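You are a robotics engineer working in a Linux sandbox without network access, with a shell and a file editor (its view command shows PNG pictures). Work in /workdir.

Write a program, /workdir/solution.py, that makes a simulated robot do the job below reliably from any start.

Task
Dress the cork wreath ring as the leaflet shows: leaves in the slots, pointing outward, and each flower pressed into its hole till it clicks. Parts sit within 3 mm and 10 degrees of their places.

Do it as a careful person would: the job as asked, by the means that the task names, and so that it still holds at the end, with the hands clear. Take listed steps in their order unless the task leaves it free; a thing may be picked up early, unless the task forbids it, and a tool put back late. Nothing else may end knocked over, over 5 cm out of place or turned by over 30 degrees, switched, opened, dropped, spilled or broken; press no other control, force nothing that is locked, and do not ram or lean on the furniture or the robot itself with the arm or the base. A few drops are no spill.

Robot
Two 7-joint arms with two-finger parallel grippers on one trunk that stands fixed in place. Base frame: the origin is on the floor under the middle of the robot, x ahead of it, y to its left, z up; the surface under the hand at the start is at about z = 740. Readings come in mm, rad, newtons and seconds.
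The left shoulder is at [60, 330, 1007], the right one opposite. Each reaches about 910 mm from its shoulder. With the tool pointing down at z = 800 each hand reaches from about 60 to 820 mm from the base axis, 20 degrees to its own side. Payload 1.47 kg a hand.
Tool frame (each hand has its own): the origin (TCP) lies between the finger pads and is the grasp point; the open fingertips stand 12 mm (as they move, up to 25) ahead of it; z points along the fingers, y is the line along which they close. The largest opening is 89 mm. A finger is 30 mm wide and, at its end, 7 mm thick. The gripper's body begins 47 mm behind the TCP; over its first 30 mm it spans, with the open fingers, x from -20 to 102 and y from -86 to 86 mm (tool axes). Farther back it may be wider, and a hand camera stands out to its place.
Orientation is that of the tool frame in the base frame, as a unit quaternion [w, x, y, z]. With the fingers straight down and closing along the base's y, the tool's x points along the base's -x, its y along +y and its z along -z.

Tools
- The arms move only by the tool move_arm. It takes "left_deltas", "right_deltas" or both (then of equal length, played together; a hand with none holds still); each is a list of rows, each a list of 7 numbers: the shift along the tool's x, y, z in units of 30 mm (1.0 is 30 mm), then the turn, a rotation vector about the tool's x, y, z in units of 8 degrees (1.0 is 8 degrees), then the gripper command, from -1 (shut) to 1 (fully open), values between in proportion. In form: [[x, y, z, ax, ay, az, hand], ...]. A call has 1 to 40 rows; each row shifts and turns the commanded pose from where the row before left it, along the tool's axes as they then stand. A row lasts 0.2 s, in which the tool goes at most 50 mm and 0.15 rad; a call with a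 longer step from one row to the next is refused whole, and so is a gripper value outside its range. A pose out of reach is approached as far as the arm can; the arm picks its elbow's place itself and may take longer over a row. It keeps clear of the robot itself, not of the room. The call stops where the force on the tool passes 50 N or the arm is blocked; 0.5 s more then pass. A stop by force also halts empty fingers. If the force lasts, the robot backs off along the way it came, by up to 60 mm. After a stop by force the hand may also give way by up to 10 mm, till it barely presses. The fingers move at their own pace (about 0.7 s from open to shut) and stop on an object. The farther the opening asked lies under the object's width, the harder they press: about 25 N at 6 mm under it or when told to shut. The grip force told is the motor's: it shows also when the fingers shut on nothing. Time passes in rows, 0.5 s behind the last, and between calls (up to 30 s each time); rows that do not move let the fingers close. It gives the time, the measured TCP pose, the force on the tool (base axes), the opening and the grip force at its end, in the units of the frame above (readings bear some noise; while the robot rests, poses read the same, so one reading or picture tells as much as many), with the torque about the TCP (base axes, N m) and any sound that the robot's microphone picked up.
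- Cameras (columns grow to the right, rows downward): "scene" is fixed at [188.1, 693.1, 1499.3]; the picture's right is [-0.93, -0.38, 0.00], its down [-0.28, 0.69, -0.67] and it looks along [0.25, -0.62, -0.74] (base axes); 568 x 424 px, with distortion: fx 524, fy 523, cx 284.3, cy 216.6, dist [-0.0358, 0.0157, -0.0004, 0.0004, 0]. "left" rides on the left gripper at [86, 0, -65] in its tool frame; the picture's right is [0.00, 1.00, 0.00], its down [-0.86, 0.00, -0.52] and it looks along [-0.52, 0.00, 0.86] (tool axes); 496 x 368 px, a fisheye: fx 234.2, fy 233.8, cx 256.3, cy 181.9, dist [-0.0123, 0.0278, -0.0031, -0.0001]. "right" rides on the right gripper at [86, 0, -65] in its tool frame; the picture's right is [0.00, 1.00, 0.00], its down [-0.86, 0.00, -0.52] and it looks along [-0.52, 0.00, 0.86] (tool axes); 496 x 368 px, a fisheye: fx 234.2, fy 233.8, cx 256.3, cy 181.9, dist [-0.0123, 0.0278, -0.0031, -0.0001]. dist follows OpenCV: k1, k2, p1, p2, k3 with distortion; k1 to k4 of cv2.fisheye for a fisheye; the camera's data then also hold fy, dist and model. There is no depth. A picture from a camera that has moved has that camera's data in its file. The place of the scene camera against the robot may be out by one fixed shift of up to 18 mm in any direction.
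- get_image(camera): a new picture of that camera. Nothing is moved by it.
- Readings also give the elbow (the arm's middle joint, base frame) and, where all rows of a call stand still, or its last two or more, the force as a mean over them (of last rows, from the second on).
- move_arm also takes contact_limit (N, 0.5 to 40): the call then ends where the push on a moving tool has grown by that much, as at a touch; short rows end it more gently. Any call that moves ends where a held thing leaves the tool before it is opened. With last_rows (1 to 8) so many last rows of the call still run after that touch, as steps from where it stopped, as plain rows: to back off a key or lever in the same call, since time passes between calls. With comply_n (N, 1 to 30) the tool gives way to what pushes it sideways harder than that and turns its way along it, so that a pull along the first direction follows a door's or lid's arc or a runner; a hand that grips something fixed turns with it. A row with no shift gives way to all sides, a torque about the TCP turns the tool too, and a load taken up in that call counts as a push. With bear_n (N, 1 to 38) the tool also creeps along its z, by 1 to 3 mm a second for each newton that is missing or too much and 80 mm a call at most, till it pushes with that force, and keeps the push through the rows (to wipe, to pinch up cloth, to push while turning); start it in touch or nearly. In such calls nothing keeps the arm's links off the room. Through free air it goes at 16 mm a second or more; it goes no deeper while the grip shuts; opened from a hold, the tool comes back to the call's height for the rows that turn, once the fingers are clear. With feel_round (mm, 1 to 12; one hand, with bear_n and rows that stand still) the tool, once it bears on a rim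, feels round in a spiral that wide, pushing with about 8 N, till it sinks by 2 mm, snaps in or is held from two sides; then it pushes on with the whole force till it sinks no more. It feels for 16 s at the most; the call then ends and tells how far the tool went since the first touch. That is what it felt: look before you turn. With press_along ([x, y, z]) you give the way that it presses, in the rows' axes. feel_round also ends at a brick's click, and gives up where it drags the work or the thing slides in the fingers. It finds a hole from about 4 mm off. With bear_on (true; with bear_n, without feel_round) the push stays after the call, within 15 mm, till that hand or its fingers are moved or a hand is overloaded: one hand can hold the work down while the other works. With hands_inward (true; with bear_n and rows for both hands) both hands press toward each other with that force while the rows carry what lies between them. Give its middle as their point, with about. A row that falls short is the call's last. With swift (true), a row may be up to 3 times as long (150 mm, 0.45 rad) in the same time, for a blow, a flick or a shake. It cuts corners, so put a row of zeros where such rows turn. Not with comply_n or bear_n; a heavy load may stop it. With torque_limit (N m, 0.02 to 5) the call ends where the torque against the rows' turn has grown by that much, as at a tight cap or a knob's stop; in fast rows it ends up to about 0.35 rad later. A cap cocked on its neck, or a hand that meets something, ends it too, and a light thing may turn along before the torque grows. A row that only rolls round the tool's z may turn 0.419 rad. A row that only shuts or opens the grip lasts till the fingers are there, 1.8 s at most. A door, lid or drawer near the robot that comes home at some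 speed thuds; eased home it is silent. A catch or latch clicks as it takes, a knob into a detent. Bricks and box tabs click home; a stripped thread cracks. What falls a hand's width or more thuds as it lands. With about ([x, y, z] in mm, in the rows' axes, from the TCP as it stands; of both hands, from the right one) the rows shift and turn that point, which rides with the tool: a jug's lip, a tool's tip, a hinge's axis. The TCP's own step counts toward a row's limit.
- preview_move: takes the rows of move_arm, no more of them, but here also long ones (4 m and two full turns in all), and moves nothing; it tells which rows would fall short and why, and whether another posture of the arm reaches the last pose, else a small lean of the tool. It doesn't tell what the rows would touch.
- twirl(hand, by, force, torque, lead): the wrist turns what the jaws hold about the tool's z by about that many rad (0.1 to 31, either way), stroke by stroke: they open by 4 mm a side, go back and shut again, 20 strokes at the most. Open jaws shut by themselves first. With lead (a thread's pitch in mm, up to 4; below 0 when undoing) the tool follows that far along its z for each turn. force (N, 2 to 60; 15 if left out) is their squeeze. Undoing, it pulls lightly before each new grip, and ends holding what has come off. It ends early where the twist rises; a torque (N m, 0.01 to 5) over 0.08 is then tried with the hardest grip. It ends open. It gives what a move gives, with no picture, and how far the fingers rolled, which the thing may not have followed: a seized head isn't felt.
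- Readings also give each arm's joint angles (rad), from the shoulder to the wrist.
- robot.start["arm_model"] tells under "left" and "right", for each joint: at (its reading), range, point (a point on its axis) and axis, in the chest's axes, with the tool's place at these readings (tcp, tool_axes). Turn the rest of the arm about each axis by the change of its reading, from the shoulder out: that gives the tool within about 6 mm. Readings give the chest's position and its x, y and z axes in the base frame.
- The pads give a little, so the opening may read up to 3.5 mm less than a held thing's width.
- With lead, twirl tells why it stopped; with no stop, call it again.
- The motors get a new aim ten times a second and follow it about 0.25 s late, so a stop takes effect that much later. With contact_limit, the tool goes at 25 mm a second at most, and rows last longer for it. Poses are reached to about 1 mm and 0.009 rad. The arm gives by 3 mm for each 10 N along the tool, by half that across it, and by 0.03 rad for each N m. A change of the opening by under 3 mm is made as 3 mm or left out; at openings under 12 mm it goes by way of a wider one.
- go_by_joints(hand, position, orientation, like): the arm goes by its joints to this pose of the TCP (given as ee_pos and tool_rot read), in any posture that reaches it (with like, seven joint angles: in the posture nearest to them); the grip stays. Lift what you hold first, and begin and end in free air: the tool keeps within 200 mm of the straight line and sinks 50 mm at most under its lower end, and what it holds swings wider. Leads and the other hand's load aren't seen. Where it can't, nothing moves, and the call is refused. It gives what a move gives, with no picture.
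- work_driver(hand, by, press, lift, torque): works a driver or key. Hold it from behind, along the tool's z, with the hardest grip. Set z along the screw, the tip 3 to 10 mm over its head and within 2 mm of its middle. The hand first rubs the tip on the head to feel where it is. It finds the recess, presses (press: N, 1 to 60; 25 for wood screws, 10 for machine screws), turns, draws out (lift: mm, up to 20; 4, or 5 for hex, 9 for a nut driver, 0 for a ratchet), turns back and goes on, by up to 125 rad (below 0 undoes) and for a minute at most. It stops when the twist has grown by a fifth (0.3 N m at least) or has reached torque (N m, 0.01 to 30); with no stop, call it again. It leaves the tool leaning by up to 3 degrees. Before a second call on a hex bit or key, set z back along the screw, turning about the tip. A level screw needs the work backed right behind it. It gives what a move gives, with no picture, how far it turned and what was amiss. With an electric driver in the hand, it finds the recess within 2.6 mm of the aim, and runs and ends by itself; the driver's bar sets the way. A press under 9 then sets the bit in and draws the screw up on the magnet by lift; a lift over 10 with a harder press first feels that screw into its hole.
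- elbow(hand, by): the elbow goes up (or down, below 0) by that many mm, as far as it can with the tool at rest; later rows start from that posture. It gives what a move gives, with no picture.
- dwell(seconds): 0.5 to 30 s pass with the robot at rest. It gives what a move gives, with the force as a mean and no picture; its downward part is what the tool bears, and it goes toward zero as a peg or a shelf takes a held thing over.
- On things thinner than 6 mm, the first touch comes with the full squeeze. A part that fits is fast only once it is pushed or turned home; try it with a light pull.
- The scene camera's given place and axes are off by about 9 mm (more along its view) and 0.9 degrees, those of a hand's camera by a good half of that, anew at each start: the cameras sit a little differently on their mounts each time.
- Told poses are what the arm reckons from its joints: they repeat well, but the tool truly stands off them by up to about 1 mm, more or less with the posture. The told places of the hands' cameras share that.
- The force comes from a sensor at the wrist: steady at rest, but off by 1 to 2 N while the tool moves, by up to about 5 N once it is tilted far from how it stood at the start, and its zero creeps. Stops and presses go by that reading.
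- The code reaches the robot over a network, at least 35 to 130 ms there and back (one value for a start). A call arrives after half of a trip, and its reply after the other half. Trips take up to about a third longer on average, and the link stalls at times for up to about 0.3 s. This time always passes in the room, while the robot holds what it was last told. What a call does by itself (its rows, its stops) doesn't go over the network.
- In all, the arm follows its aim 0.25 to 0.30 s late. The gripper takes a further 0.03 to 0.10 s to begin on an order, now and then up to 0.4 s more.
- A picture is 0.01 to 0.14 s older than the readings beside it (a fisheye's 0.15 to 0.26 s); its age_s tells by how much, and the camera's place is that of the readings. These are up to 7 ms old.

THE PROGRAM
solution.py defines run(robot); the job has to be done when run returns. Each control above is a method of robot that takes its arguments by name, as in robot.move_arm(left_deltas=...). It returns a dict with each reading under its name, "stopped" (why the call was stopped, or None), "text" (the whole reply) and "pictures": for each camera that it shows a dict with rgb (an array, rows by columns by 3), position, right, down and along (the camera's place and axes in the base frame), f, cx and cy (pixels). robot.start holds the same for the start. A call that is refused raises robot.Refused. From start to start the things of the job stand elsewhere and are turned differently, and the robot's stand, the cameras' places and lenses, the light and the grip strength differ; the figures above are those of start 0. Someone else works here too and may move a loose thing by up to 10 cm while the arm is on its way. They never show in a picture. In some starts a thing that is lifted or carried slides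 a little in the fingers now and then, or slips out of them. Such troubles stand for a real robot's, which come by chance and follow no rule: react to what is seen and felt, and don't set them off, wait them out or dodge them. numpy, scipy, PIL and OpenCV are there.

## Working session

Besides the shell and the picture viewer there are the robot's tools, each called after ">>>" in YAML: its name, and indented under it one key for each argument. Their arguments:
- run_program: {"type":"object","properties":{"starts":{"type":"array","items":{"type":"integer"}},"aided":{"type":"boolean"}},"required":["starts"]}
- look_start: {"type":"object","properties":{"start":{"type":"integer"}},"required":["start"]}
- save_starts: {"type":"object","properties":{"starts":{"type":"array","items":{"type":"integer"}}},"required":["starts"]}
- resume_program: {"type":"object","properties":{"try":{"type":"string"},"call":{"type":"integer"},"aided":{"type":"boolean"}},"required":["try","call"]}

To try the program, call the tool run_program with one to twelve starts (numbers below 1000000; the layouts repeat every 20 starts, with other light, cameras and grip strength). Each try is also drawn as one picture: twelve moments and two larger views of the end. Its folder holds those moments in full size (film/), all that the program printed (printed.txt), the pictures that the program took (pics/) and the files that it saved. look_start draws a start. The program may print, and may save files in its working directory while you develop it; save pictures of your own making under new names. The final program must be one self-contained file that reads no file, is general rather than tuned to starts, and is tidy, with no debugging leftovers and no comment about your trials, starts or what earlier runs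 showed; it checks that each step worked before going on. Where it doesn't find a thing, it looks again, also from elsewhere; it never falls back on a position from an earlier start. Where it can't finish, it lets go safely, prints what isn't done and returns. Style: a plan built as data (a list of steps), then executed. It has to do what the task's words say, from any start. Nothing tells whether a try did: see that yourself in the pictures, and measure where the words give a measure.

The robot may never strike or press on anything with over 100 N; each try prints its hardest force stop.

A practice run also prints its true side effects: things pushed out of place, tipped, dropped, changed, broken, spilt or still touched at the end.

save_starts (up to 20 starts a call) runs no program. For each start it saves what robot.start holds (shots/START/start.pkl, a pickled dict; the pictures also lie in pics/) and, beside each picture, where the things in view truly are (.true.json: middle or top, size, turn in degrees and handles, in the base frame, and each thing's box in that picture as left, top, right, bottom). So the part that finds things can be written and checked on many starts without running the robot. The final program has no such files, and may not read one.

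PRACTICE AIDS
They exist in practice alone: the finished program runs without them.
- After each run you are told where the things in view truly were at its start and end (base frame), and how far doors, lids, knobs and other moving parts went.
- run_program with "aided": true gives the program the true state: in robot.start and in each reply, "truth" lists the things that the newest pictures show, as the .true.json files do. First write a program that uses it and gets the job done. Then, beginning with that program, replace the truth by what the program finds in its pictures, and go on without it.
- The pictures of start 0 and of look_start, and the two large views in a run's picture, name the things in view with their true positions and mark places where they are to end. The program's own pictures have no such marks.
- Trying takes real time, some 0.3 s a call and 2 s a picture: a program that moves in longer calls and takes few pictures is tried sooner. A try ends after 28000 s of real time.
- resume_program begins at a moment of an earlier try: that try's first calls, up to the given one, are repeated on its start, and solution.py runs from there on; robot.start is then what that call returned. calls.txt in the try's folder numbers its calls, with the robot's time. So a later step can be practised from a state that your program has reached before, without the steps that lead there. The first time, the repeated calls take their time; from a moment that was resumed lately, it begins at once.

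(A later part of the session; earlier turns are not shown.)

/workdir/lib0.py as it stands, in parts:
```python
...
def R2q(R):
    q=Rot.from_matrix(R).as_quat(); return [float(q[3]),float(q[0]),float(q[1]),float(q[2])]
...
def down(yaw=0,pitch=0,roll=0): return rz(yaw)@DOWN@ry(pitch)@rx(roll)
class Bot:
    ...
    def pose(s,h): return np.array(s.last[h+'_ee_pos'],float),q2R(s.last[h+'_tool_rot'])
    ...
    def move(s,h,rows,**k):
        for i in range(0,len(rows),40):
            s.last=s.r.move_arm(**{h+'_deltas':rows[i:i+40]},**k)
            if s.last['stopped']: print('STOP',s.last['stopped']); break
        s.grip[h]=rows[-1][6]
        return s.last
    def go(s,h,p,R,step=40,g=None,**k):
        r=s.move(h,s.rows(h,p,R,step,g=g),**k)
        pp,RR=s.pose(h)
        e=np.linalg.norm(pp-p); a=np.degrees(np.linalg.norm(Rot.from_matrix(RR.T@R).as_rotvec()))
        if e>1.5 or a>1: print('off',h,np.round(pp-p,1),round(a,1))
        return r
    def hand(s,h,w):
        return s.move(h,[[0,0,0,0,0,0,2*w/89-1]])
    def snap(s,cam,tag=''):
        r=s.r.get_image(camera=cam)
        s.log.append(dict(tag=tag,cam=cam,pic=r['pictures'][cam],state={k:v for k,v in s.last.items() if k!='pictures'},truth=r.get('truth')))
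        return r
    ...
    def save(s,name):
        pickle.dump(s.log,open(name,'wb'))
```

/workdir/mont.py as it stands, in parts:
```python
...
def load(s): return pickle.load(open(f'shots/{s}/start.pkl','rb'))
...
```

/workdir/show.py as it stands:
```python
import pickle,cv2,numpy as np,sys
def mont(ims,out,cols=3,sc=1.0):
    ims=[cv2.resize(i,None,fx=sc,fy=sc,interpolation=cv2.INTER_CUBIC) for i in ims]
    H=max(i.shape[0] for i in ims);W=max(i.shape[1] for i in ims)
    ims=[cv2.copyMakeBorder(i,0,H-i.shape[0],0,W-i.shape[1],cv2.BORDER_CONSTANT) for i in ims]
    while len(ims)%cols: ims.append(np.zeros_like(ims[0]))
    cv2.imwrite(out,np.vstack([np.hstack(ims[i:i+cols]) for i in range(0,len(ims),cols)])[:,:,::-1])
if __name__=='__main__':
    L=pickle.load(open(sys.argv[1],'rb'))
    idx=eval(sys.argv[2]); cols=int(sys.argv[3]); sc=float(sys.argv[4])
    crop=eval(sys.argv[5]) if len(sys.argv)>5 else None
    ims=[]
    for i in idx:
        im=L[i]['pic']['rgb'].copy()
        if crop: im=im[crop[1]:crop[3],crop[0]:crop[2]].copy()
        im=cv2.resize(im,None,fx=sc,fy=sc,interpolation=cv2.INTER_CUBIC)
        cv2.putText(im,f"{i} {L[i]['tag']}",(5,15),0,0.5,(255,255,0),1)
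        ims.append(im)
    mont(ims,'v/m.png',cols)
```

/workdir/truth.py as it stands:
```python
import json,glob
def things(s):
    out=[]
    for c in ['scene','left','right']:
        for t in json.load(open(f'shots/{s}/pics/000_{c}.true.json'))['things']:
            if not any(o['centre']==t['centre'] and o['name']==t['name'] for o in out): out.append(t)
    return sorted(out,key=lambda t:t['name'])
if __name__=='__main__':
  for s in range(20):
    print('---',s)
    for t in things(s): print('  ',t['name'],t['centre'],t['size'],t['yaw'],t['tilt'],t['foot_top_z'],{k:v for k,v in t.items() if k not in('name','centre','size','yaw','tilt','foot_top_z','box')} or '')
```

View /workdir/v/m.png

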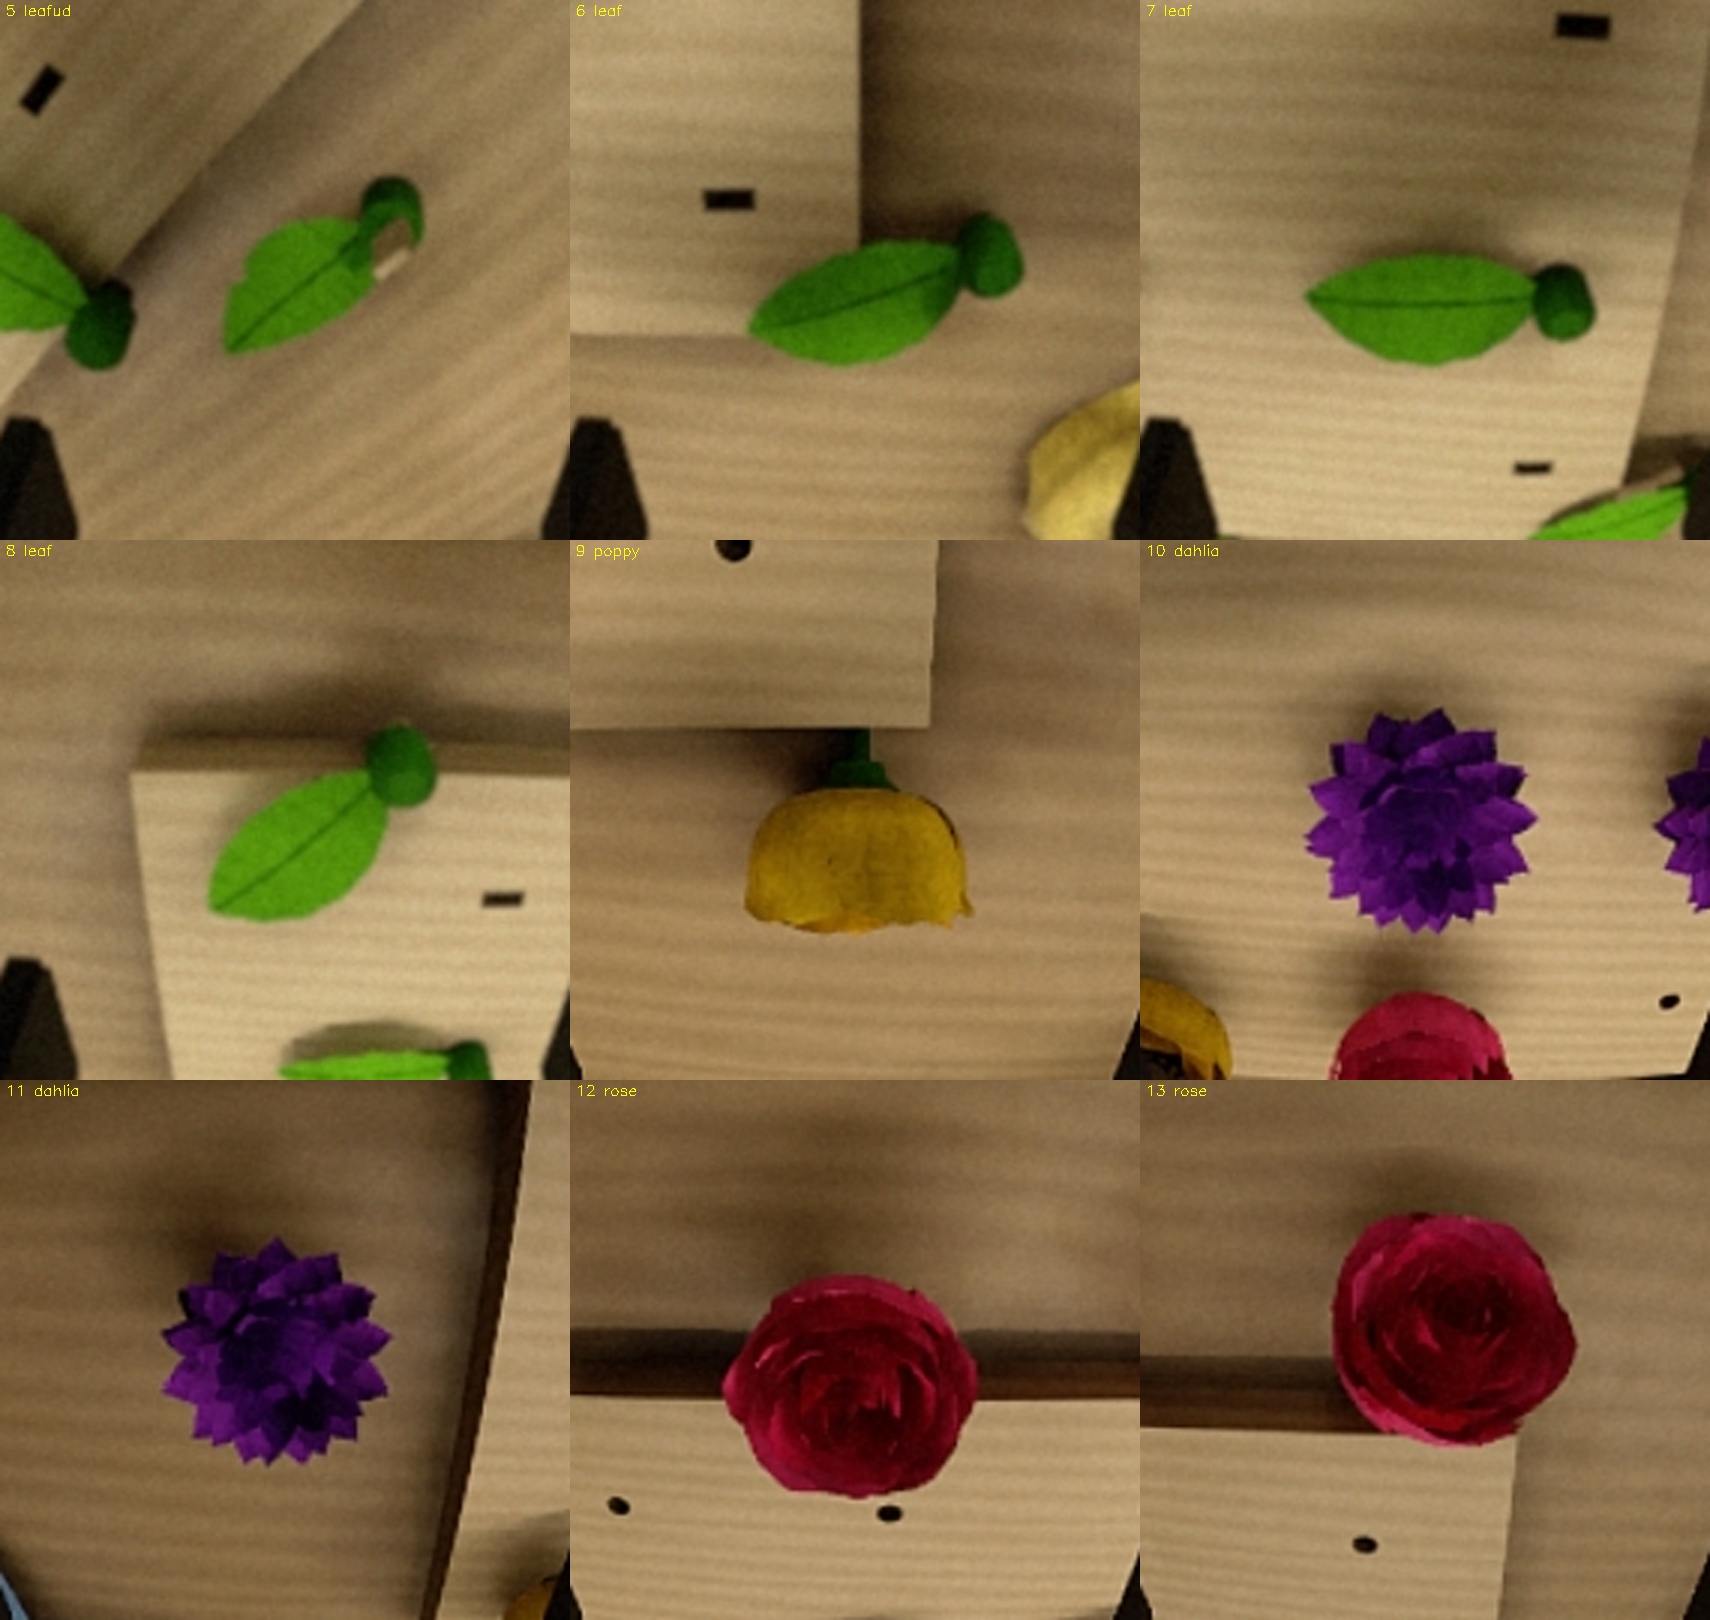

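View /workdir/runs/003_start0/film.png

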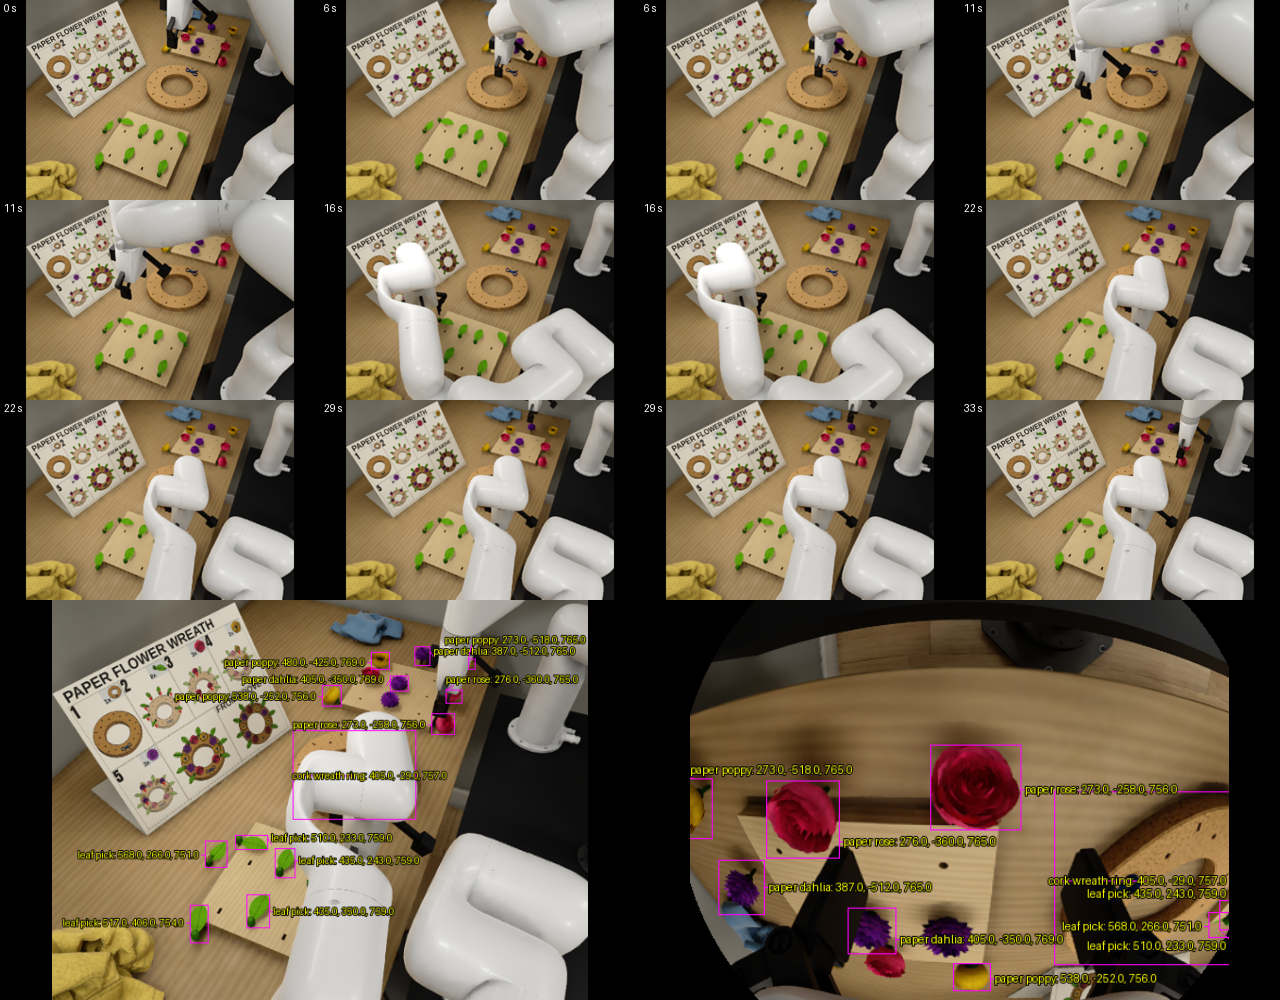

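```bash
cd /workdir; python3 - <<'E'
import pickle,numpy as np
for s in range(20):
    S=pickle.load(open(f'shots/{s}/start.pkl','rb'))
    p=S['pictures']
    print(s,S['left_ee_pos'],S['right_ee_pos'],S['left_joint angles'][6],S['right_joint angles'][6],S['chest position'],[ (p[c]['rgb'].shape[:2],p[c]['f'],p[c]['cx'],p[c]['cy'],p[c]['model']) for c in ('left',)], p['right']['f'], S['left_opening'])
E
ls runs/003_start0/film
```

```text
0 [385.7, 67.3, 1067.0] [438.5, -262.6, 1024.0] -2.477 -2.37 [-0.0, 0.1, 1006.9] [((368, 496), 234.2, 256.3, 181.9, 'fisheye')] 234.2 88.9
1 [465.7, 262.5, 1033.6] [440.9, -138.8, 990.3] -2.67 -2.613 [-0.1, -0.2, 1007.1] [((368, 496), 234.2, 256.3, 181.9, 'fisheye')] 234.2 88.8
2 [441.2, 308.2, 984.7] [384.9, -71.7, 1054.2] 2.763 -2.464 [0.1, 0.0, 1006.8] [((368, 496), 234.2, 256.3, 181.9, 'fisheye')] 234.2 88.9
3 [421.6, 190.8, 1037.1] [425.6, -181.3, 1020.4] -2.695 -2.431 [-0.1, -0.0, 1007.0] [((368, 496), 234.2, 256.3, 181.9, 'fisheye')] 234.2 88.8
4 [573.2, 333.7, 1024.7] [438.2, -149.0, 1038.3] -2.56 -2.468 [0.0, 0.0, 1007.1] [((368, 496), 234.2, 256.3, 181.9, 'fisheye')] 234.2 88.8
5 [433.0, 164.8, 993.4] [414.0, -205.8, 1016.4] -2.672 -2.414 [-0.1, 0.0, 1007.0] [((368, 496), 234.2, 256.3, 181.9, 'fisheye')] 234.2 88.8
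6 [419.9, 194.6, 1050.8] [426.5, -179.8, 1022.9] -2.7 -2.433 [0.1, 0.0, 1007.1] [((368, 496), 234.2, 256.3, 181.9, 'fisheye')] 234.2 88.8
7 [438.0, 265.3, 1070.5] [434.9, -157.4, 999.7] -2.656 -2.456 [-0.0, 0.1, 1006.9] [((368, 496), 234.2, 256.3, 181.9, 'fisheye')] 234.2 88.8
8 [380.3, 263.4, 1089.1] [379.6, -95.6, 1061.3] -2.33 -2.463 [0.0, -0.1, 1006.9] [((368, 496), 234.2, 256.3, 181.9, 'fisheye')] 234.2 89.0
9 [402.8, 227.9, 1036.6] [444.2, -129.9, 1016.4] -2.733 -2.602 [0.0, -0.0, 1007.0] [((368, 496), 234.2, 256.3, 181.9, 'fisheye')] 234.2 88.7
10 [468.0, 242.7, 1025.1] [370.7, -125.4, 1092.7] -2.653 -2.428 [-0.3, 0.0, 1006.9] [((368, 496), 234.2, 256.3, 181.9, 'fisheye')] 234.2 88.9
11 [439.7, 466.0, 1067.7] [386.0, -66.5, 1089.7] 2.704 -2.466 [0.0, -0.0, 1007.1] [((368, 496), 234.2, 256.3, 181.9, 'fisheye')] 234.2 88.8
12 [464.3, 195.6, 984.1] [547.2, -217.5, 991.1] -2.775 -2.452 [0.3, 0.1, 1007.0] [((368, 496), 234.2, 256.3, 181.9, 'fisheye')] 234.2 88.8
13 [441.8, 137.7, 1018.7] [398.1, -236.5, 1048.0] -2.641 -2.417 [0.1, 0.1, 1007.1] [((368, 496), 234.2, 256.3, 181.9, 'fisheye')] 234.2 88.8
14 [444.0, 332.9, 1006.1] [457.7, -70.8, 994.4] 2.812 -2.566 [-0.2, 0.1, 1006.9] [((368, 496), 234.2, 256.3, 181.9, 'fisheye')] 234.2 88.8
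15 [456.6, 73.2, 1041.8] [391.1, -247.0, 1060.7] -2.569 -2.426 [0.0, 0.0, 1007.1] [((368, 496), 234.2, 256.3, 181.9, 'fisheye')] 234.2 88.8
16 [378.1, 102.0, 1078.1] [387.6, -253.4, 1087.1] -2.443 -2.426 [0.0, 0.0, 1007.1] [((368, 496), 234.2, 256.3, 181.9, 'fisheye')] 234.2 88.8
17 [430.8, 169.0, 1007.9] [420.5, -194.2, 1055.1] -2.676 -2.423 [0.1, 0.0, 1007.0] [((368, 496), 234.2, 256.3, 181.9, 'fisheye')] 234.2 88.9
18 [371.4, 275.2, 1072.9] [435.0, -158.9, 1021.1] -2.794 -2.456 [-0.2, 0.1, 1007.2] [((368, 496), 234.2, 256.3, 181.9, 'fisheye')] 234.2 88.8
19 [489.9, 266.0, 1023.2] [434.8, -157.9, 1001.2] -2.747 -2.457 [0.1, 0.2, 1007.0] [((368, 496), 234.2, 256.3, 181.9, 'fisheye')] 234.2 88.7
00_0s.png
01_6s.png
02_6s.png
03_11s.png
04_11s.png
05_16s.png
06_16s.png
07_22s.png
08_22s.png
09_29s.png
10_29s.png
11_33s.png
```

```bash
cd /workdir
cat > kin.py <<'E'
import numpy as np
from scipy.spatial.transform import Rotation as Rot
def rod(a,t):
    K=np.array([[0,-a[2],a[1]],[a[2],0,-a[0]],[-a[1],a[0],0]]); return np.eye(3)+np.sin(t)*K+(1-np.cos(t))*K@K
class Kin:
    def __init__(s,start,h):
        m=start['arm_model'][h]; C=np.array(start['chest axes']).T; c=np.array(start['chest position'])
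        s.at=np.array(m['at']); s.lim=np.array(m['range']); s.pt=np.array(m['point'])@C.T+c
        s.ax=np.array(m['axis'])@C.T; s.ax/=np.linalg.norm(s.ax,axis=1)[:,None]
        s.tcp=C@m['tcp']+c; s.R=C@np.array(m['tool_axes']).T
    def fk(s,q):
        R=np.eye(3);t=np.zeros(3);P=[];A=[]
        for i in range(7):
            P.append(R@s.pt[i]+t);A.append(R@s.ax[i])
            r=rod(s.ax[i],q[i]-s.at[i]); t=t+R@(s.pt[i]-r@s.pt[i]); R=R@r
        return R@s.tcp+t,R@s.R,np.array(P),np.array(A)
    def ik(s,p,R,q0,it=60):
        q=np.array(q0,float)
        for k in range(it):
            pp,RR,P,A=s.fk(q)
            e=np.r_[(p-pp)/300,Rot.from_matrix(R@RR.T).as_rotvec()]
            if np.linalg.norm(e)<1e-3: return q,True
            J=np.vstack([np.cross(A,pp-P).T/300,A.T])
            d=J.T@np.linalg.solve(J@J.T+1e-3*np.eye(6),e)
            d*=min(1,0.3/np.abs(d).max())
            q=np.clip(q+d,s.lim[:,0]+.03,s.lim[:,1]-.03)
        return q,False
E
python3 - <<'E'
import pickle,numpy as np
from kin import *
from lib0 import *
np.set_printoptions(precision=3,suppress=True,linewidth=150)
S=pickle.load(open('shots/0/start.pkl','rb'))
L=pickle.load(open('runs/003_start0/log.pkl','rb'))
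for h in('left','right'):
    K=Kin(S,h)
    print(h,K.fk(np.zeros(7)))
for l in L:
    h=l['cam'];K=Kin(S,h);st=l['state']
    p,R,_,_=K.fk(st[h+'_joint angles'])
    print(h,st[h+'_ee_pos'],p-st[h+'_ee_pos'],np.array(st[h+'_joint angles']),st[h+'_elbow'])
for s in (2,11,8): 
    S=pickle.load(open(f'shots/{s}/start.pkl','rb')); print(S['left_tool_rot'],S['left_joint angles'],S['right_tool_rot'])
E
```

```text
left (array([ -41.098,  330.034, 1889.13 ]), array([[-1.,  0., -0.],
       [-0., -1.,  0.],
       [-0.,  0.,  1.]]), array([[  59.868,  330.124, 1006.9  ],
       [  59.868,  330.124, 1006.9  ],
       [  59.854,  330.159, 1299.889],
       [ 112.358,  330.121, 1299.911],
       [  34.89 ,  330.158, 1642.401],
       [  34.89 ,  330.158, 1642.401],
       [ -41.15 ,  330.057, 1739.33 ]]), array([[ 0.,  0., -1.],
       [-0.,  1.,  0.],
       [ 0., -0., -1.],
       [-0.,  1., -0.],
       [ 0., -0., -1.],
       [-0.,  1., -0.],
       [ 0., -0., -1.]]))
right (array([ -40.852, -329.992, 1889.151]), array([[-1.,  0.,  0.],
       [-0., -1., -0.],
       [ 0., -0.,  1.]]), array([[  60.132, -329.876, 1006.9  ],
       [  60.132, -329.876, 1006.9  ],
       [  60.103, -329.894, 1299.849],
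       [ 112.596, -329.87 , 1299.888],
       [  35.119, -329.882, 1642.364],
       [  35.119, -329.882, 1642.364],
       [ -40.864, -329.934, 1739.351]]), array([[ 0.,  0.,  1.],
       [-0.,  1.,  0.],
       [-0.,  0.,  1.],
       [-0.,  1.,  0.],
       [ 0., -0.,  1.],
       [-0.,  1.,  0.],
       [ 0., -0.,  1.]]))
left [400.0, 99.7, 1000.3] [-0.099  0.816 -0.866] [ 0.553 -0.216  0.038  2.175  0.009  1.185 -2.553] [49.0, 335.1, 1304.0]
left [281.7, -28.9, 871.9] [-0.099  0.59  -0.576] [ 0.527 -0.117  0.661  2.531 -0.771  0.641 -1.335] [49.8, 299.0, 1303.2]
left [387.3, -29.7, 867.6] [ 0.047 -0.179  0.647] [ 0.384  0.199  0.461  2.122 -0.106  0.843 -2.239] [148.0, 268.9, 1285.0]
left [529.7, 30.3, 897.3] [ 0.031  0.906 -0.303] [ 0.513  0.173  0.211  2.297 -1.909  0.674 -0.775] [143.0, 271.1, 1286.9]
left [575.7, 267.0, 813.8] [-0.097  0.675 -0.131] [ 0.225  0.374 -0.108  2.028  0.052  0.744 -3.058] [213.1, 301.0, 1260.9]
left [572.7, 260.0, 814.1] [-0.156  0.868 -0.425] [-1.004  1.491  1.656  1.925 -1.466  1.625 -3.054] [260.9, 547.9, 1034.9]
left [526.8, 406.2, 817.8] [ 0.134 -0.091  0.067] [-1.424  1.491  1.681  2.1   -1.445  1.621 -2.464] [153.9, 611.2, 1035.9]
left [442.9, 349.9, 822.2] [-0.186  0.345  0.168] [-1.557  1.497  1.737  2.419 -1.398  1.623 -2.265] [116.1, 621.1, 1037.1]
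left [301.4, 218.6, 822.0] [-0.002  0.456 -0.255] [-1.461  1.473  1.838  2.812 -1.288  1.564 -1.775] [142.0, 612.9, 1049.0]
right [541.3, -252.1, 827.6] [ 0.121  0.321 -0.131] [ 2.1   -0.88  -1.763  2.073 -0.995  1.122 -2.314] [222.0, -503.8, 1185.9]
right [407.7, -350.1, 840.3] [0.526 0.257 0.119] [ 1.328 -0.909 -1.358  2.567 -1.023  1.126 -2.442] [56.0, -560.0, 1196.1]
right [391.7, -511.4, 837.6] [ 0.312 -0.308  0.202] [ 1.033 -1.012 -1.44   2.454 -1.107  1.223 -2.841] [-21.0, -567.0, 1168.1]
right [278.7, -360.7, 836.3] [ 0.03   0.143 -0.032] [ 0.735 -1.182 -1.028  2.978 -0.979  1.269 -2.552] [-103.0, -538.1, 1143.0]
right [276.3, -258.0, 827.1] [-0.323  0.396 -0.102] [ 1.105 -0.96  -0.955  2.985 -0.88   1.061 -2.182] [-2.0, -548.0, 1200.0]
[0.0, -0.001, 1.0, 0.0] [-1.093, -0.595, 0.963, 2.274, 0.503, 1.276, 2.763] [0.0, -0.001, 1.0, 0.0]
[0.0, 0.0, 1.0, 0.001] [-0.785, -0.279, 0.38, 2.019, 0.103, 1.384, 2.704] [0.0, 0.0, 1.0, 0.0]
[0.002, -0.001, 1.0, 0.0] [1.438, -0.862, -0.754, 2.126, -0.553, 1.696, -2.33] [0.0, -0.001, 1.0, 0.0]
```

```bash
cd /workdir; cat >> lib0.py <<'E'
from kin import Kin
import time
def best_q(K,h,p,R,q0=None):
    best=None
    sh=np.array([60,330 if h=='left' else -330]); az=np.arctan2(p[1]-sh[1],p[0]-sh[0])*(-1 if h=='left' else 1)
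    for j7 in(-2,0,2):
      for j5 in (0,):
        q,ok=K.ik(np.array(p,float),R,[az,0.1,0,2.1,j5,1.0,j7],100)
        if ok:
            c=abs(q[2])+abs(q[4])*.3+max(0,abs(q[6])-2.7)*5+(0 if q0 is None else .05*np.abs(q-q0).max())
            if best is None or c<best[0]: best=(c,q)
    return None if best is None else best[1]
def jgo(s,h,p,R):
    K=Kin(s.r.start,h); q=best_q(K,h,p,R,np.array(s.last[h+'_joint angles']))
    t=time.time();t0=s.last['time_s']
    s.last=s.r.go_by_joints(hand=h,position=[float(x) for x in p],orientation=R2q(R),**({} if q is None else dict(like=[float(x) for x in q])))
    pp,RR=s.pose(h)
    print('jgo',h,np.round(pp-p,1),None if q is None else np.round(s.last[h+'_joint angles']-q,2),s.last['stopped'],round(s.last['time_s']-t0,1),round(time.time()-t,1))
Bot.jgo=jgo
def dwell(s,t=0.5): s.last=s.r.dwell(seconds=t); return s.last
Bot.dwell=dwell
def campose(target,dist,R):
    c=np.array([86,0,-65.]); al=np.array([-.518,0,.855])
    return np.array(target)-R@(c+al*dist)
E
cat > solution.py <<'E'
import sys,os,time
sys.path.insert(0,'/workdir')
from lib0 import *
def run(robot):
    b=Bot(robot)
    c=[405,-29,762]
    b.go('right',[400,-400,1050],down())
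    print(b.pose('right')[0]); b.move('right',[[0,0,0,0,0,0,1]]); print(b.pose('right')[0]); b.dwell(); print(b.pose('right')[0])
    for h in('left','right'):
        for yaw,pitch,dist in[(0,0,230),(0,31,260),(90,0,230),(180,0,230),(180,31,260),(-90,0,230),(-90,20,300),(0,0,330)]:
            R=down(yaw,pitch); p=campose(c,dist,R)
            try: b.jgo(h,p,R)
            except robot.Refused as e: print('refused',e); continue
            b.dwell(); b.snap(h,f'{yaw} {pitch}')
        b.jgo(h,[400,400 if h=='left' else -400,1050],down())
    print(b.last['text'])
    b.save('log.pkl')
E
```

```text
(no output)
```

>>> run_program:
  starts: [0]

```text
start 0: the program ran to its end; ended at 75 s after 53 calls; force stops 0; side effects: none; picture: runs/004_start0/film.png
truly, at the start (base frame, mm): cork wreath ring middle [405.0, -29.0, 757.0], turned -19.0 degrees; leaf pick middle [315.0, 350.0, 759.0], turned -90.0 degrees; leaf pick middle [293.0, 219.0, 759.0], turned -46.0 degrees; leaf pick middle [517.0, 406.0, 754.0], turned -70.0 degrees; leaf pick middle [375.0, 243.0, 759.0], turned -90.0 degrees; leaf pick middle [435.0, 350.0, 759.0], turned -90.0 degrees; leaf pick middle [435.0, 243.0, 759.0], turned -90.0 degrees; leaf pick middle [568.0, 266.0, 751.0], turned -89.0 degrees; leaf pick middle [510.0, 233.0, 759.0], turned -177.0 degrees; paper rose middle [276.0, -360.0, 765.0], turned 29.0 degrees; paper poppy middle [538.0, -252.0, 756.0], turned 81.0 degrees; paper dahlia middle [387.0, -512.0, 765.0], turned 149.0 degrees; paper poppy middle [273.0, -518.0, 765.0], turned -143.0 degrees; paper rose middle [273.0, -258.0, 756.0], turned -140.0 degrees; paper dahlia middle [405.0, -350.0, 769.0], turned 110.0 degrees; paper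 poppy middle [480.0, -425.0, 769.0], turned 150.0 degrees
truly, at the end (base frame, mm): cork wreath ring middle [405.0, -29.0, 757.0], turned -19.0 degrees; leaf pick middle [315.0, 350.0, 759.0], turned -90.0 degrees; leaf pick middle [293.0, 219.0, 759.0], turned -46.0 degrees; leaf pick middle [517.0, 406.0, 754.0], turned -70.0 degrees; leaf pick middle [375.0, 243.0, 759.0], turned -90.0 degrees; leaf pick middle [435.0, 350.0, 759.0], turned -90.0 degrees; leaf pick middle [435.0, 243.0, 759.0], turned -90.0 degrees; leaf pick middle [568.0, 266.0, 751.0], turned -89.0 degrees; leaf pick middle [510.0, 233.0, 759.0], turned -177.0 degrees; paper rose middle [276.0, -360.0, 765.0], turned 29.0 degrees; paper poppy middle [538.0, -252.0, 756.0], turned 81.0 degrees; paper dahlia middle [387.0, -512.0, 765.0], turned 149.0 degrees; paper poppy middle [273.0, -518.0, 765.0], turned -143.0 degrees; paper rose middle [273.0, -258.0, 756.0], turned -140.0 degrees; paper dahlia middle [405.0, -350.0, 769.0], turned 110.0 degrees; paper poppy middle [480.0, -425.0, 769.0], turned 150.0 degrees
[ 399.3 -399.7 1049.8]
[ 399.4 -399.8 1049.8]
[ 399.4 -399.7 1049.8]
jgo left [ 0.4  0.2 -0.4] [-0.04  0.    0.04 -0.   -0.01  0.    0.01] None 1.3 1.6
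jgo left [ 0.  -0.2 -0. ] [-0.03 -0.    0.04  0.   -0.02 -0.01  0.02] None 1.8 2.1
jgo left [-0.4 -0.3 -0.1] [ 0.02 -0.   -0.02  0.01  0.01 -0.01 -0.  ] None 3.0 3.6
jgo left [-0.1  0.1  0.1] [ 0.02 -0.   -0.02  0.    0.01 -0.   -0.  ] None 2.5 2.8
jgo left [-0.6 -0.   0.2] [ 0.08  0.   -0.08 -0.   -0.    0.01  0.01] None 1.8 2.3
jgo left [ 0.8 -0.1  0.5] [ 0.1   0.   -0.1  -0.    0.01  0.   -0.  ] None 1.8 2.2
jgo left [ 0.3  0.4 -0.6] [-0.  0.  0.  0. -0. -0. -0.] None 1.6 2.1
jgo left [-0.2 -0.2 -0.4] [-0.11 -0.    0.11  0.    0.01 -0.   -0.01] None 6.2 8.1
jgo left [0.  0.1 0. ] [-0.02 -0.    0.01  0.    0.   -0.   -0.01] None 6.6 7.7
jgo right [-0.3  0.5  0.4] [ 0.01  0.   -0.   -0.   -0.    0.    0.01] None 2.1 4.1
jgo right [0.  0.7 0.7] [-0.03  0.    0.04 -0.01 -0.02  0.    0.01] None 1.8 2.1
jgo right [ 0.2  0.4 -0.5] [ 0.06  0.   -0.06 -0.    0.    0.    0.  ] None 6.4 7.5
jgo right [-0.  -0.2  0.2] [-0.03 -0.    0.03 -0.   -0.    0.    0.  ] None 2.6 3.1
jgo right [ 0.2 -0.   0.2] [-0.03 -0.    0.03  0.    0.   -0.01 -0.  ] None 1.8 2.1
jgo right [ 0.   0.2 -0.1] [ 0.08  0.   -0.08 -0.    0.02  0.   -0.02] None 3.4 4.0
jgo right [ 0.2 -0.   0. ] [ 0.07 -0.   -0.07  0.   -0.02 -0.    0.01] None 1.5 1.7
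jgo right [-0.5  0.2 -0. ] [ 0.04 -0.   -0.03  0.   -0.01 -0.    0.01] None 2.2 2.4
jgo right [0.5 0.1 0.1] [-0.03  0.    0.03 -0.    0.02  0.   -0.02] None 6.6 7.9
time_s: 75.3
left_ee_pos: [400.0, 400.2, 1049.9]
left_tool_rot: [0.0, 0.001, 1.0, 0.002]
left_force: [-0.1, 0.1, -0.6]
left_moment: [-0.01, -0.01, 0.01]
left_opening: 88.9
left_grip_force: 0.0
left_joint angles: [-0.428, -0.459, 0.183, 2.234, 0.079, 1.36, 2.859]
left_elbow: [-12.0, 286.9, 1293.0]
right_ee_pos: [400.5, -399.9, 1050.1]
right_tool_rot: [-0.001, -0.002, 1.0, 0.002]
right_force: [0.1, -0.2, 0.3]
right_moment: [0.03, 0.0, 0.0]
right_opening: 88.9
right_grip_force: 0.0
right_joint angles: [-0.447, -0.457, 0.194, 2.231, 0.091, 1.363, 2.848]
right_elbow: [-10.9, -284.8, 1293.0]
chest position: [-0.0, 0.1, 1006.9]
chest axes: [[1.0, 0.0, 0.0], [0.0, 1.0, 0.0], [0.0, 0.0, 1.0]]
```

```bash
cd /workdir; cat > vis0.py <<'E'
import numpy as np,cv2
from scipy.spatial.transform import Rotation as Rot
class Cam:
    def __init__(s,pic,corr=None):
        s.pic=pic; s.rgb=pic['rgb']; s.p=np.array(pic['position'],float)
        R=np.array([pic['right'],pic['down'],pic['along']],float).T
        u,_,vt=np.linalg.svd(R); s.R=u@vt
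        if corr is not None:
            s.p=s.p+s.R@corr[:3]; s.R=s.R@Rot.from_rotvec(corr[3:6]).as_matrix()
        s.f=np.array([pic['f'],pic['fy']]); s.c=np.array([pic['cx'],pic['cy']]); s.k=np.array(pic['dist'])
        if corr is not None and len(corr)>6:
            s.f=s.f*(1+corr[6]); s.c=s.c+corr[7:9]
    def proj(s,P):
        X=(np.asarray(P,float)-s.p)@s.R; r=np.hypot(X[...,0],X[...,1])+1e-9; t=np.arctan2(r,X[...,2]); t2=t*t;k=s.k
        d=t*(1+t2*(k[0]+t2*(k[1]+t2*(k[2]+t2*k[3]))))
        return X[...,:2]*(d/r)[...,None]*s.f+s.c
    def ray(s,uv):
        m=(np.asarray(uv,float)-s.c)/s.f; d=np.linalg.norm(m,axis=-1)+1e-9; t=d.copy();k=s.k
        for _ in range(8):
            t2=t*t; t=d/(1+t2*(k[0]+t2*(k[1]+t2*(k[2]+t2*k[3]))))
        return np.concatenate([m*(np.sin(t)/d)[...,None],np.cos(t)[...,None]],-1)@s.R.T
    def plane(s,uv,z):
        d=s.ray(uv); return s.p+d*((z-s.p[2])/d[...,2])[...,None]
    def view(s,o,ex,ey,w,h,res):
        # picture of the plane through o; ex right, ey down
        u,v=np.meshgrid((np.arange(w)-w/2)*res,(np.arange(h)-h/2)*res)
        uv=s.proj(np.array(o)+u[...,None]*np.array(ex)+v[...,None]*np.array(ey)).astype(np.float32)
        return cv2.remap(s.rgb,uv[...,0],uv[...,1],cv2.INTER_CUBIC)
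def spots(rgb):
    g=cv2.GaussianBlur(rgb[:,:,0].astype(np.float32),(0,0),0.7)
    bg=cv2.medianBlur(rgb[:,:,0],15).astype(np.float32)
    d=1-g/np.maximum(bg,1)
    n,lab,st,_=cv2.connectedComponentsWithStats(((d>0.3)&(bg>50)).astype(np.uint8))
    out=[]
    for i in range(1,n):
        if not 3<=st[i,4]<200: continue
        m=cv2.dilate((lab==i).astype(np.uint8),np.ones((3,3)))>0
        v,u=np.nonzero(m); w=np.clip(d[m]-0.2,0,None)
        if d[m].max()<0.42: continue
        out.append([(u*w).sum()/w.sum(),(v*w).sum()/w.sum(),st[i,4],d[m].max()])
    return np.array(out)
E
python3 - <<'E'
import pickle
from vis0 import *
from scipy.optimize import least_squares
from show import mont
np.set_printoptions(precision=2,suppress=True,linewidth=170)
L=pickle.load(open('runs/004_start0/log.pkl','rb'))
c=Cam(L[7]['pic']); sp=spots(c.rgb); P=c.plane(sp[:,:2],762)[:,:2]-[405,-29]
r=np.hypot(*P.T); a=np.degrees(np.arctan2(P[:,1],P[:,0]))
print(np.c_[r,a,sp[:,2:]][(r<125)&(r>65)][np.argsort(a[(r<125)&(r>65)])])
mont([Cam(l['pic']).view([405,-29,762],[0,-1,0],[-1,0,0],420,420,0.7) for l in L[:4]+L[8:12]],'v/m.png',4)
E
```

```text
[[ 108.03 -165.4    17.      0.52]
 [  89.09 -146.96   12.      0.54]
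 [  94.71 -124.78   20.      0.46]
 [  97.48 -107.6   116.      0.83]
 [ 100.5   -89.49   28.      0.53]
 [  99.79  103.48    9.      0.47]
 [ 115.57  121.41    9.      0.45]
 [  95.75  138.59   11.      0.58]
 [ 111.44  157.44   14.      0.51]
 [  91.77  175.24   15.      0.59]]
```

View /workdir/v/m.png

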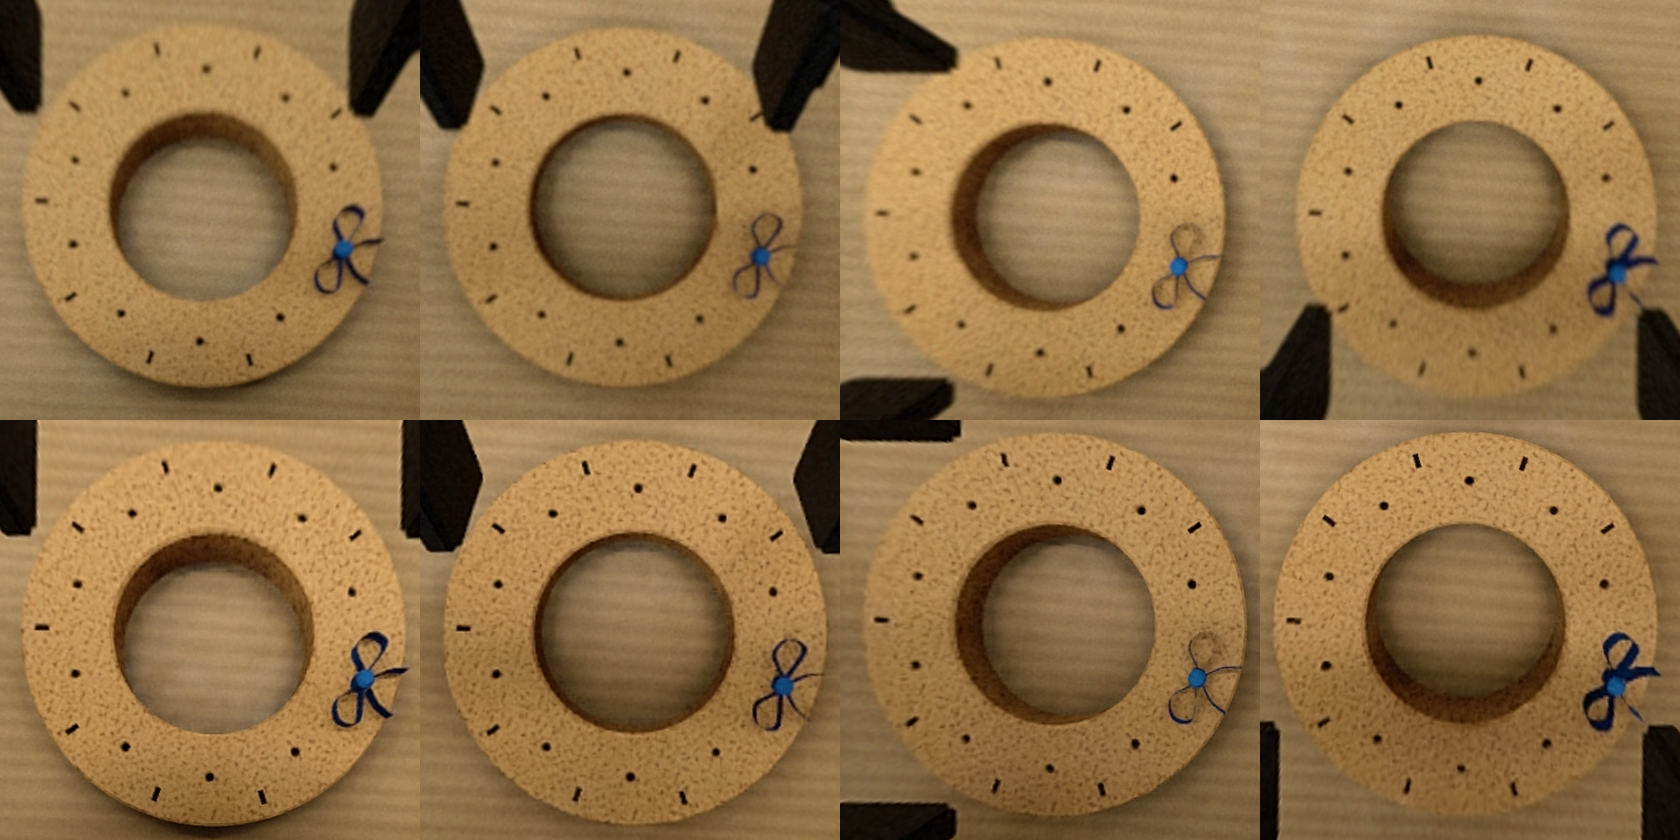

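```bash
cd /workdir; cat > cal0.py <<'E'
import pickle
from vis0 import *
from scipy.optimize import least_squares
from scipy.ndimage import maximum_filter
np.set_printoptions(precision=2,suppress=True,linewidth=170)
def marks(cam,c,z):
    res=0.6;N=500
    im=cam.view([c[0],c[1],z],[1,0,0],[0,1,0],N,N,res)
    r=im[:,:,0].astype(np.float32); bg=cv2.medianBlur(im[:,:,0],31).astype(np.float32)
    d=1-cv2.GaussianBlur(r,(0,0),1.5)/np.maximum(bg,1)
    pk=(d==maximum_filter(d,21))&(d>0.3)
    out=[]
    for v,u in zip(*np.nonzero(pk)):
        if min(u,v)<20 or max(u,v)>N-21: continue
        w=d[v-16:v+17,u-16:u+17]; m=(w>0.45*d[v,u]).astype(np.uint8)
        n,lab=cv2.connectedComponents(m); m=lab==lab[16,16]
        if m[0].any() or m[-1].any() or m[:,0].any() or m[:,-1].any(): continue
        vv,uu=np.nonzero(m); ww=w[m]-0.45*d[v,u]
        out.append([(u-16+(uu*ww).sum()/ww.sum()-N/2)*res+c[0],(v-16+(vv*ww).sum()/ww.sum()-N/2)*res+c[1],z])
    return np.array(out)
ANG=np.radians(np.r_[36*np.arange(1,10),54+36*np.arange(8)])
def model(c,yaw,z,rh,rs):
    r=np.r_[[rh]*9,[rs]*8]; return np.c_[c[0]+r*np.cos(ANG+yaw),c[1]+r*np.sin(ANG+yaw),np.full(17,z)]
if __name__=='__main__':
  L=pickle.load(open('runs/004_start0/log.pkl','rb'))
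  obs=[]
  for l in L:
    cam=Cam(l['pic']); P=marks(cam,[405,-29],762); M=model([405,-29],np.radians(-109),762,97,115)
    D=np.linalg.norm(P[:,None]-M[None],axis=2); j=D.argmin(0); ok=D.min(0)<11
    obs.append((l,np.nonzero(ok)[0],cam.proj(P[j[ok]])))
  for n in (6,9):
   for h in('left','right'):
    def res(x):
        M=model(x[:2],x[2],x[3],x[4],x[5])
        return np.concatenate([(Cam(l['pic'],x[6:]).proj(M[i])-uv).ravel() for l,i,uv in obs if l['cam']==h])
    s=least_squares(res,np.r_[405,-29,np.radians(-109),762,97,115,np.zeros(n)],loss='soft_l1',f_scale=0.3,x_scale='jac')
    print(h,s.x[:2],np.degrees(s.x[2]),s.x[3:6],'t',s.x[6:9],'r',np.degrees(s.x[9:12]),s.x[12:]*np.array([100,1,1])[:n-6],'med',np.median(abs(s.fun)),len(s.fun))
    k=0
    for l,i,uv in obs:
        if l['cam']==h: e=s.fun[k:k+2*len(i)].reshape(-1,2);k+=2*len(i); print('   ',l['tag'],len(i),np.median(e,0),np.median(abs(e-np.median(e,0))).round(2))
E
python3 cal0.py
```

```text
left [404.51 -28.44] -109.50375777712057 [764.29  96.75 114.8 ] t [-2.97 -1.19 -8.44] r [ 0.27 -0.35 -0.01] [] med 0.14418107898708854 272
    0 0 17 [-0.01  0.09] 0.1
    0 31 17 [0.04 0.16] 0.08
    90 0 17 [ 0.13 -0.03] 0.13
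    180 0 17 [0.1  0.04] 0.11
    180 31 17 [-0.14 -0.26] 0.06
    -90 0 17 [-0.12 -0.08] 0.17
    -90 20 17 [-0.17  0.24] 0.15
    0 0 17 [ 0.16 -0.09] 0.06
right [406.1  -28.38] -108.95488552860427 [763.03  97.1  115.4 ] t [1.65 2.64 9.44] r [-0.01  0.32 -0.58] [] med 0.11855722042145089 270
    0 0 17 [-0.   -0.01] 0.08
    0 31 17 [0.19 0.04] 0.08
    90 0 17 [-0.03  0.12] 0.12
    180 0 17 [-0.01  0.02] 0.13
    180 31 16 [ 0.23 -0.03] 0.09
    -90 0 17 [-0.01  0.04] 0.19
    -90 20 17 [-0.15  0.02] 0.1
    0 0 17 [-0.08 -0.06] 0.06
left [404.52 -28.43] -109.5261795515283 [764.04  95.66 113.48] t [-2.98 -0.87 -8.56] r [-0.66 -0.46  0.01] [ 1.17 -0.49  3.99] med 0.13831698043517804 272
    0 0 17 [-0.02  0.08] 0.08
    0 31 17 [0.01 0.18] 0.11
    90 0 17 [ 0.12 -0.  ] 0.12
    180 0 17 [0.12 0.03] 0.08
    180 31 17 [-0.16 -0.24] 0.08
    -90 0 17 [-0.13 -0.09] 0.15
    -90 20 17 [-0.16  0.27] 0.14
    0 0 17 [ 0.15 -0.12] 0.05
right [406.07 -28.38] -109.0586896356739 [762.75  95.75 113.76] t [1.42 3.21 9.07] r [-1.36 -0.25 -0.48] [ 1.51 -2.49  5.93] med 0.1133985780510045 270
    0 0 17 [ 0.02 -0.06] 0.09
    0 31 17 [0.2  0.03] 0.12
    90 0 17 [-0.08  0.12] 0.12
    180 0 17 [-0.03 -0.03] 0.11
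    180 31 16 [ 0.26 -0.06] 0.08
    -90 0 17 [-0.04 -0.  ] 0.17
    -90 20 17 [-0.14  0.06] 0.07
    0 0 17 [-0.08 -0.02] 0.06
```

```bash
cd /workdir
cat >> lib0.py <<'E'
def frame(z,x):
    z=np.array(z,float);z/=np.linalg.norm(z);x=np.array(x,float);x=x-z*(x@z);x/=np.linalg.norm(x)
    return np.c_[x,np.cross(z,x),z]
def touch(s,h,d=40,lim=3,step=2):
    r=s.move(h,[[0,0,step/30,0,0,0,s.grip[h]]]*int(d/step),contact_limit=lim)
    r=s.dwell()
    return r[h+'_ee_pos'],r[h+'_force'],r[h+'_opening']
Bot.touch=touch
def best_q(K,h,p,R,q0=None):
    best=None
    sh=np.array([60,330 if h=='left' else -330]); w=np.array(p)-200*R[:,2]
    az=np.arctan2(w[1]-sh[1],w[0]-sh[0])*(-1 if h=='left' else 1)
    for j7 in(-2,0,2):
      for j5 in (0,1.5,-1.5):
        q,ok=K.ik(np.array(p,float),R,[az,0.1,0,2.1,j5,1.0,j7],60)
        if ok:
            c=abs(q[2])+abs(q[4])*.3+max(0,abs(q[6])-2.7)*5+(0 if q0 is None else .1*np.abs(q-q0).max())
            if best is None or c<best[0]: best=(c,q)
    return None if best is None else best[1]
E
cat > solution.py <<'E'
import sys,os,time
sys.path.insert(0,'/workdir')
from lib0 import *
def run(robot):
  b=Bot(robot)
  try:
    b.jgo('right',[400,-400,1050],down())
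    b.jgo('left',[405,-29,860],down(0))
    for w in (89,70,55,46,30,13,0):
        b.go('left',[405,-29,780],down()); b.hand('left',w)
        print('table',w,b.touch('left'))
    b.go('left',[405,-29,820],down()); b.go('left',[485,-29,800],down()); print('ring',b.touch('left'))
    b.go('left',[485,-29,860],down()); b.go('left',[375,350,860],down()); b.go('left',[375,350,800],down()); print('board',b.touch('left'))
    b.go('left',[375,350,900],down())
    # viewer
    RV=frame([0,.866,-.5],[0,0,-1])
    T=np.array([400,50,900.])
    b.jgo('left',T,down(0))
    b.jgo('right',campose(T+[0,0,40],260,RV),RV)
    for yaw in(0,90):
        b.jgo('left',T,down(yaw))
        for w in(0,13,46,89):
            b.hand('left',w); b.dwell(); b.snap('right',f'grip {yaw} {w}')
    b.hand('left',34)
    b.jgo('left',[435,376,850],down(90)); b.go('left',[435,376+8,788],down(90),step=15)
    b.dwell(); b.snap('left','pre')
    r=b.hand('left',0); print(r['text'])
    b.go('left',[435,384,850],down(90),step=10); print(b.last['left_force'],b.last['left_opening'])
    b.jgo('right',campose(T+[0,0,-30],150,RV),RV)
    for yaw in(0,45,90,180,270):
        b.jgo('left',T,down(yaw)); b.dwell(); b.snap('right',f'leaf {yaw}')
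    b.snap('left','held')
  finally:
    b.save('log.pkl')
E
```

```text
(no output)
```

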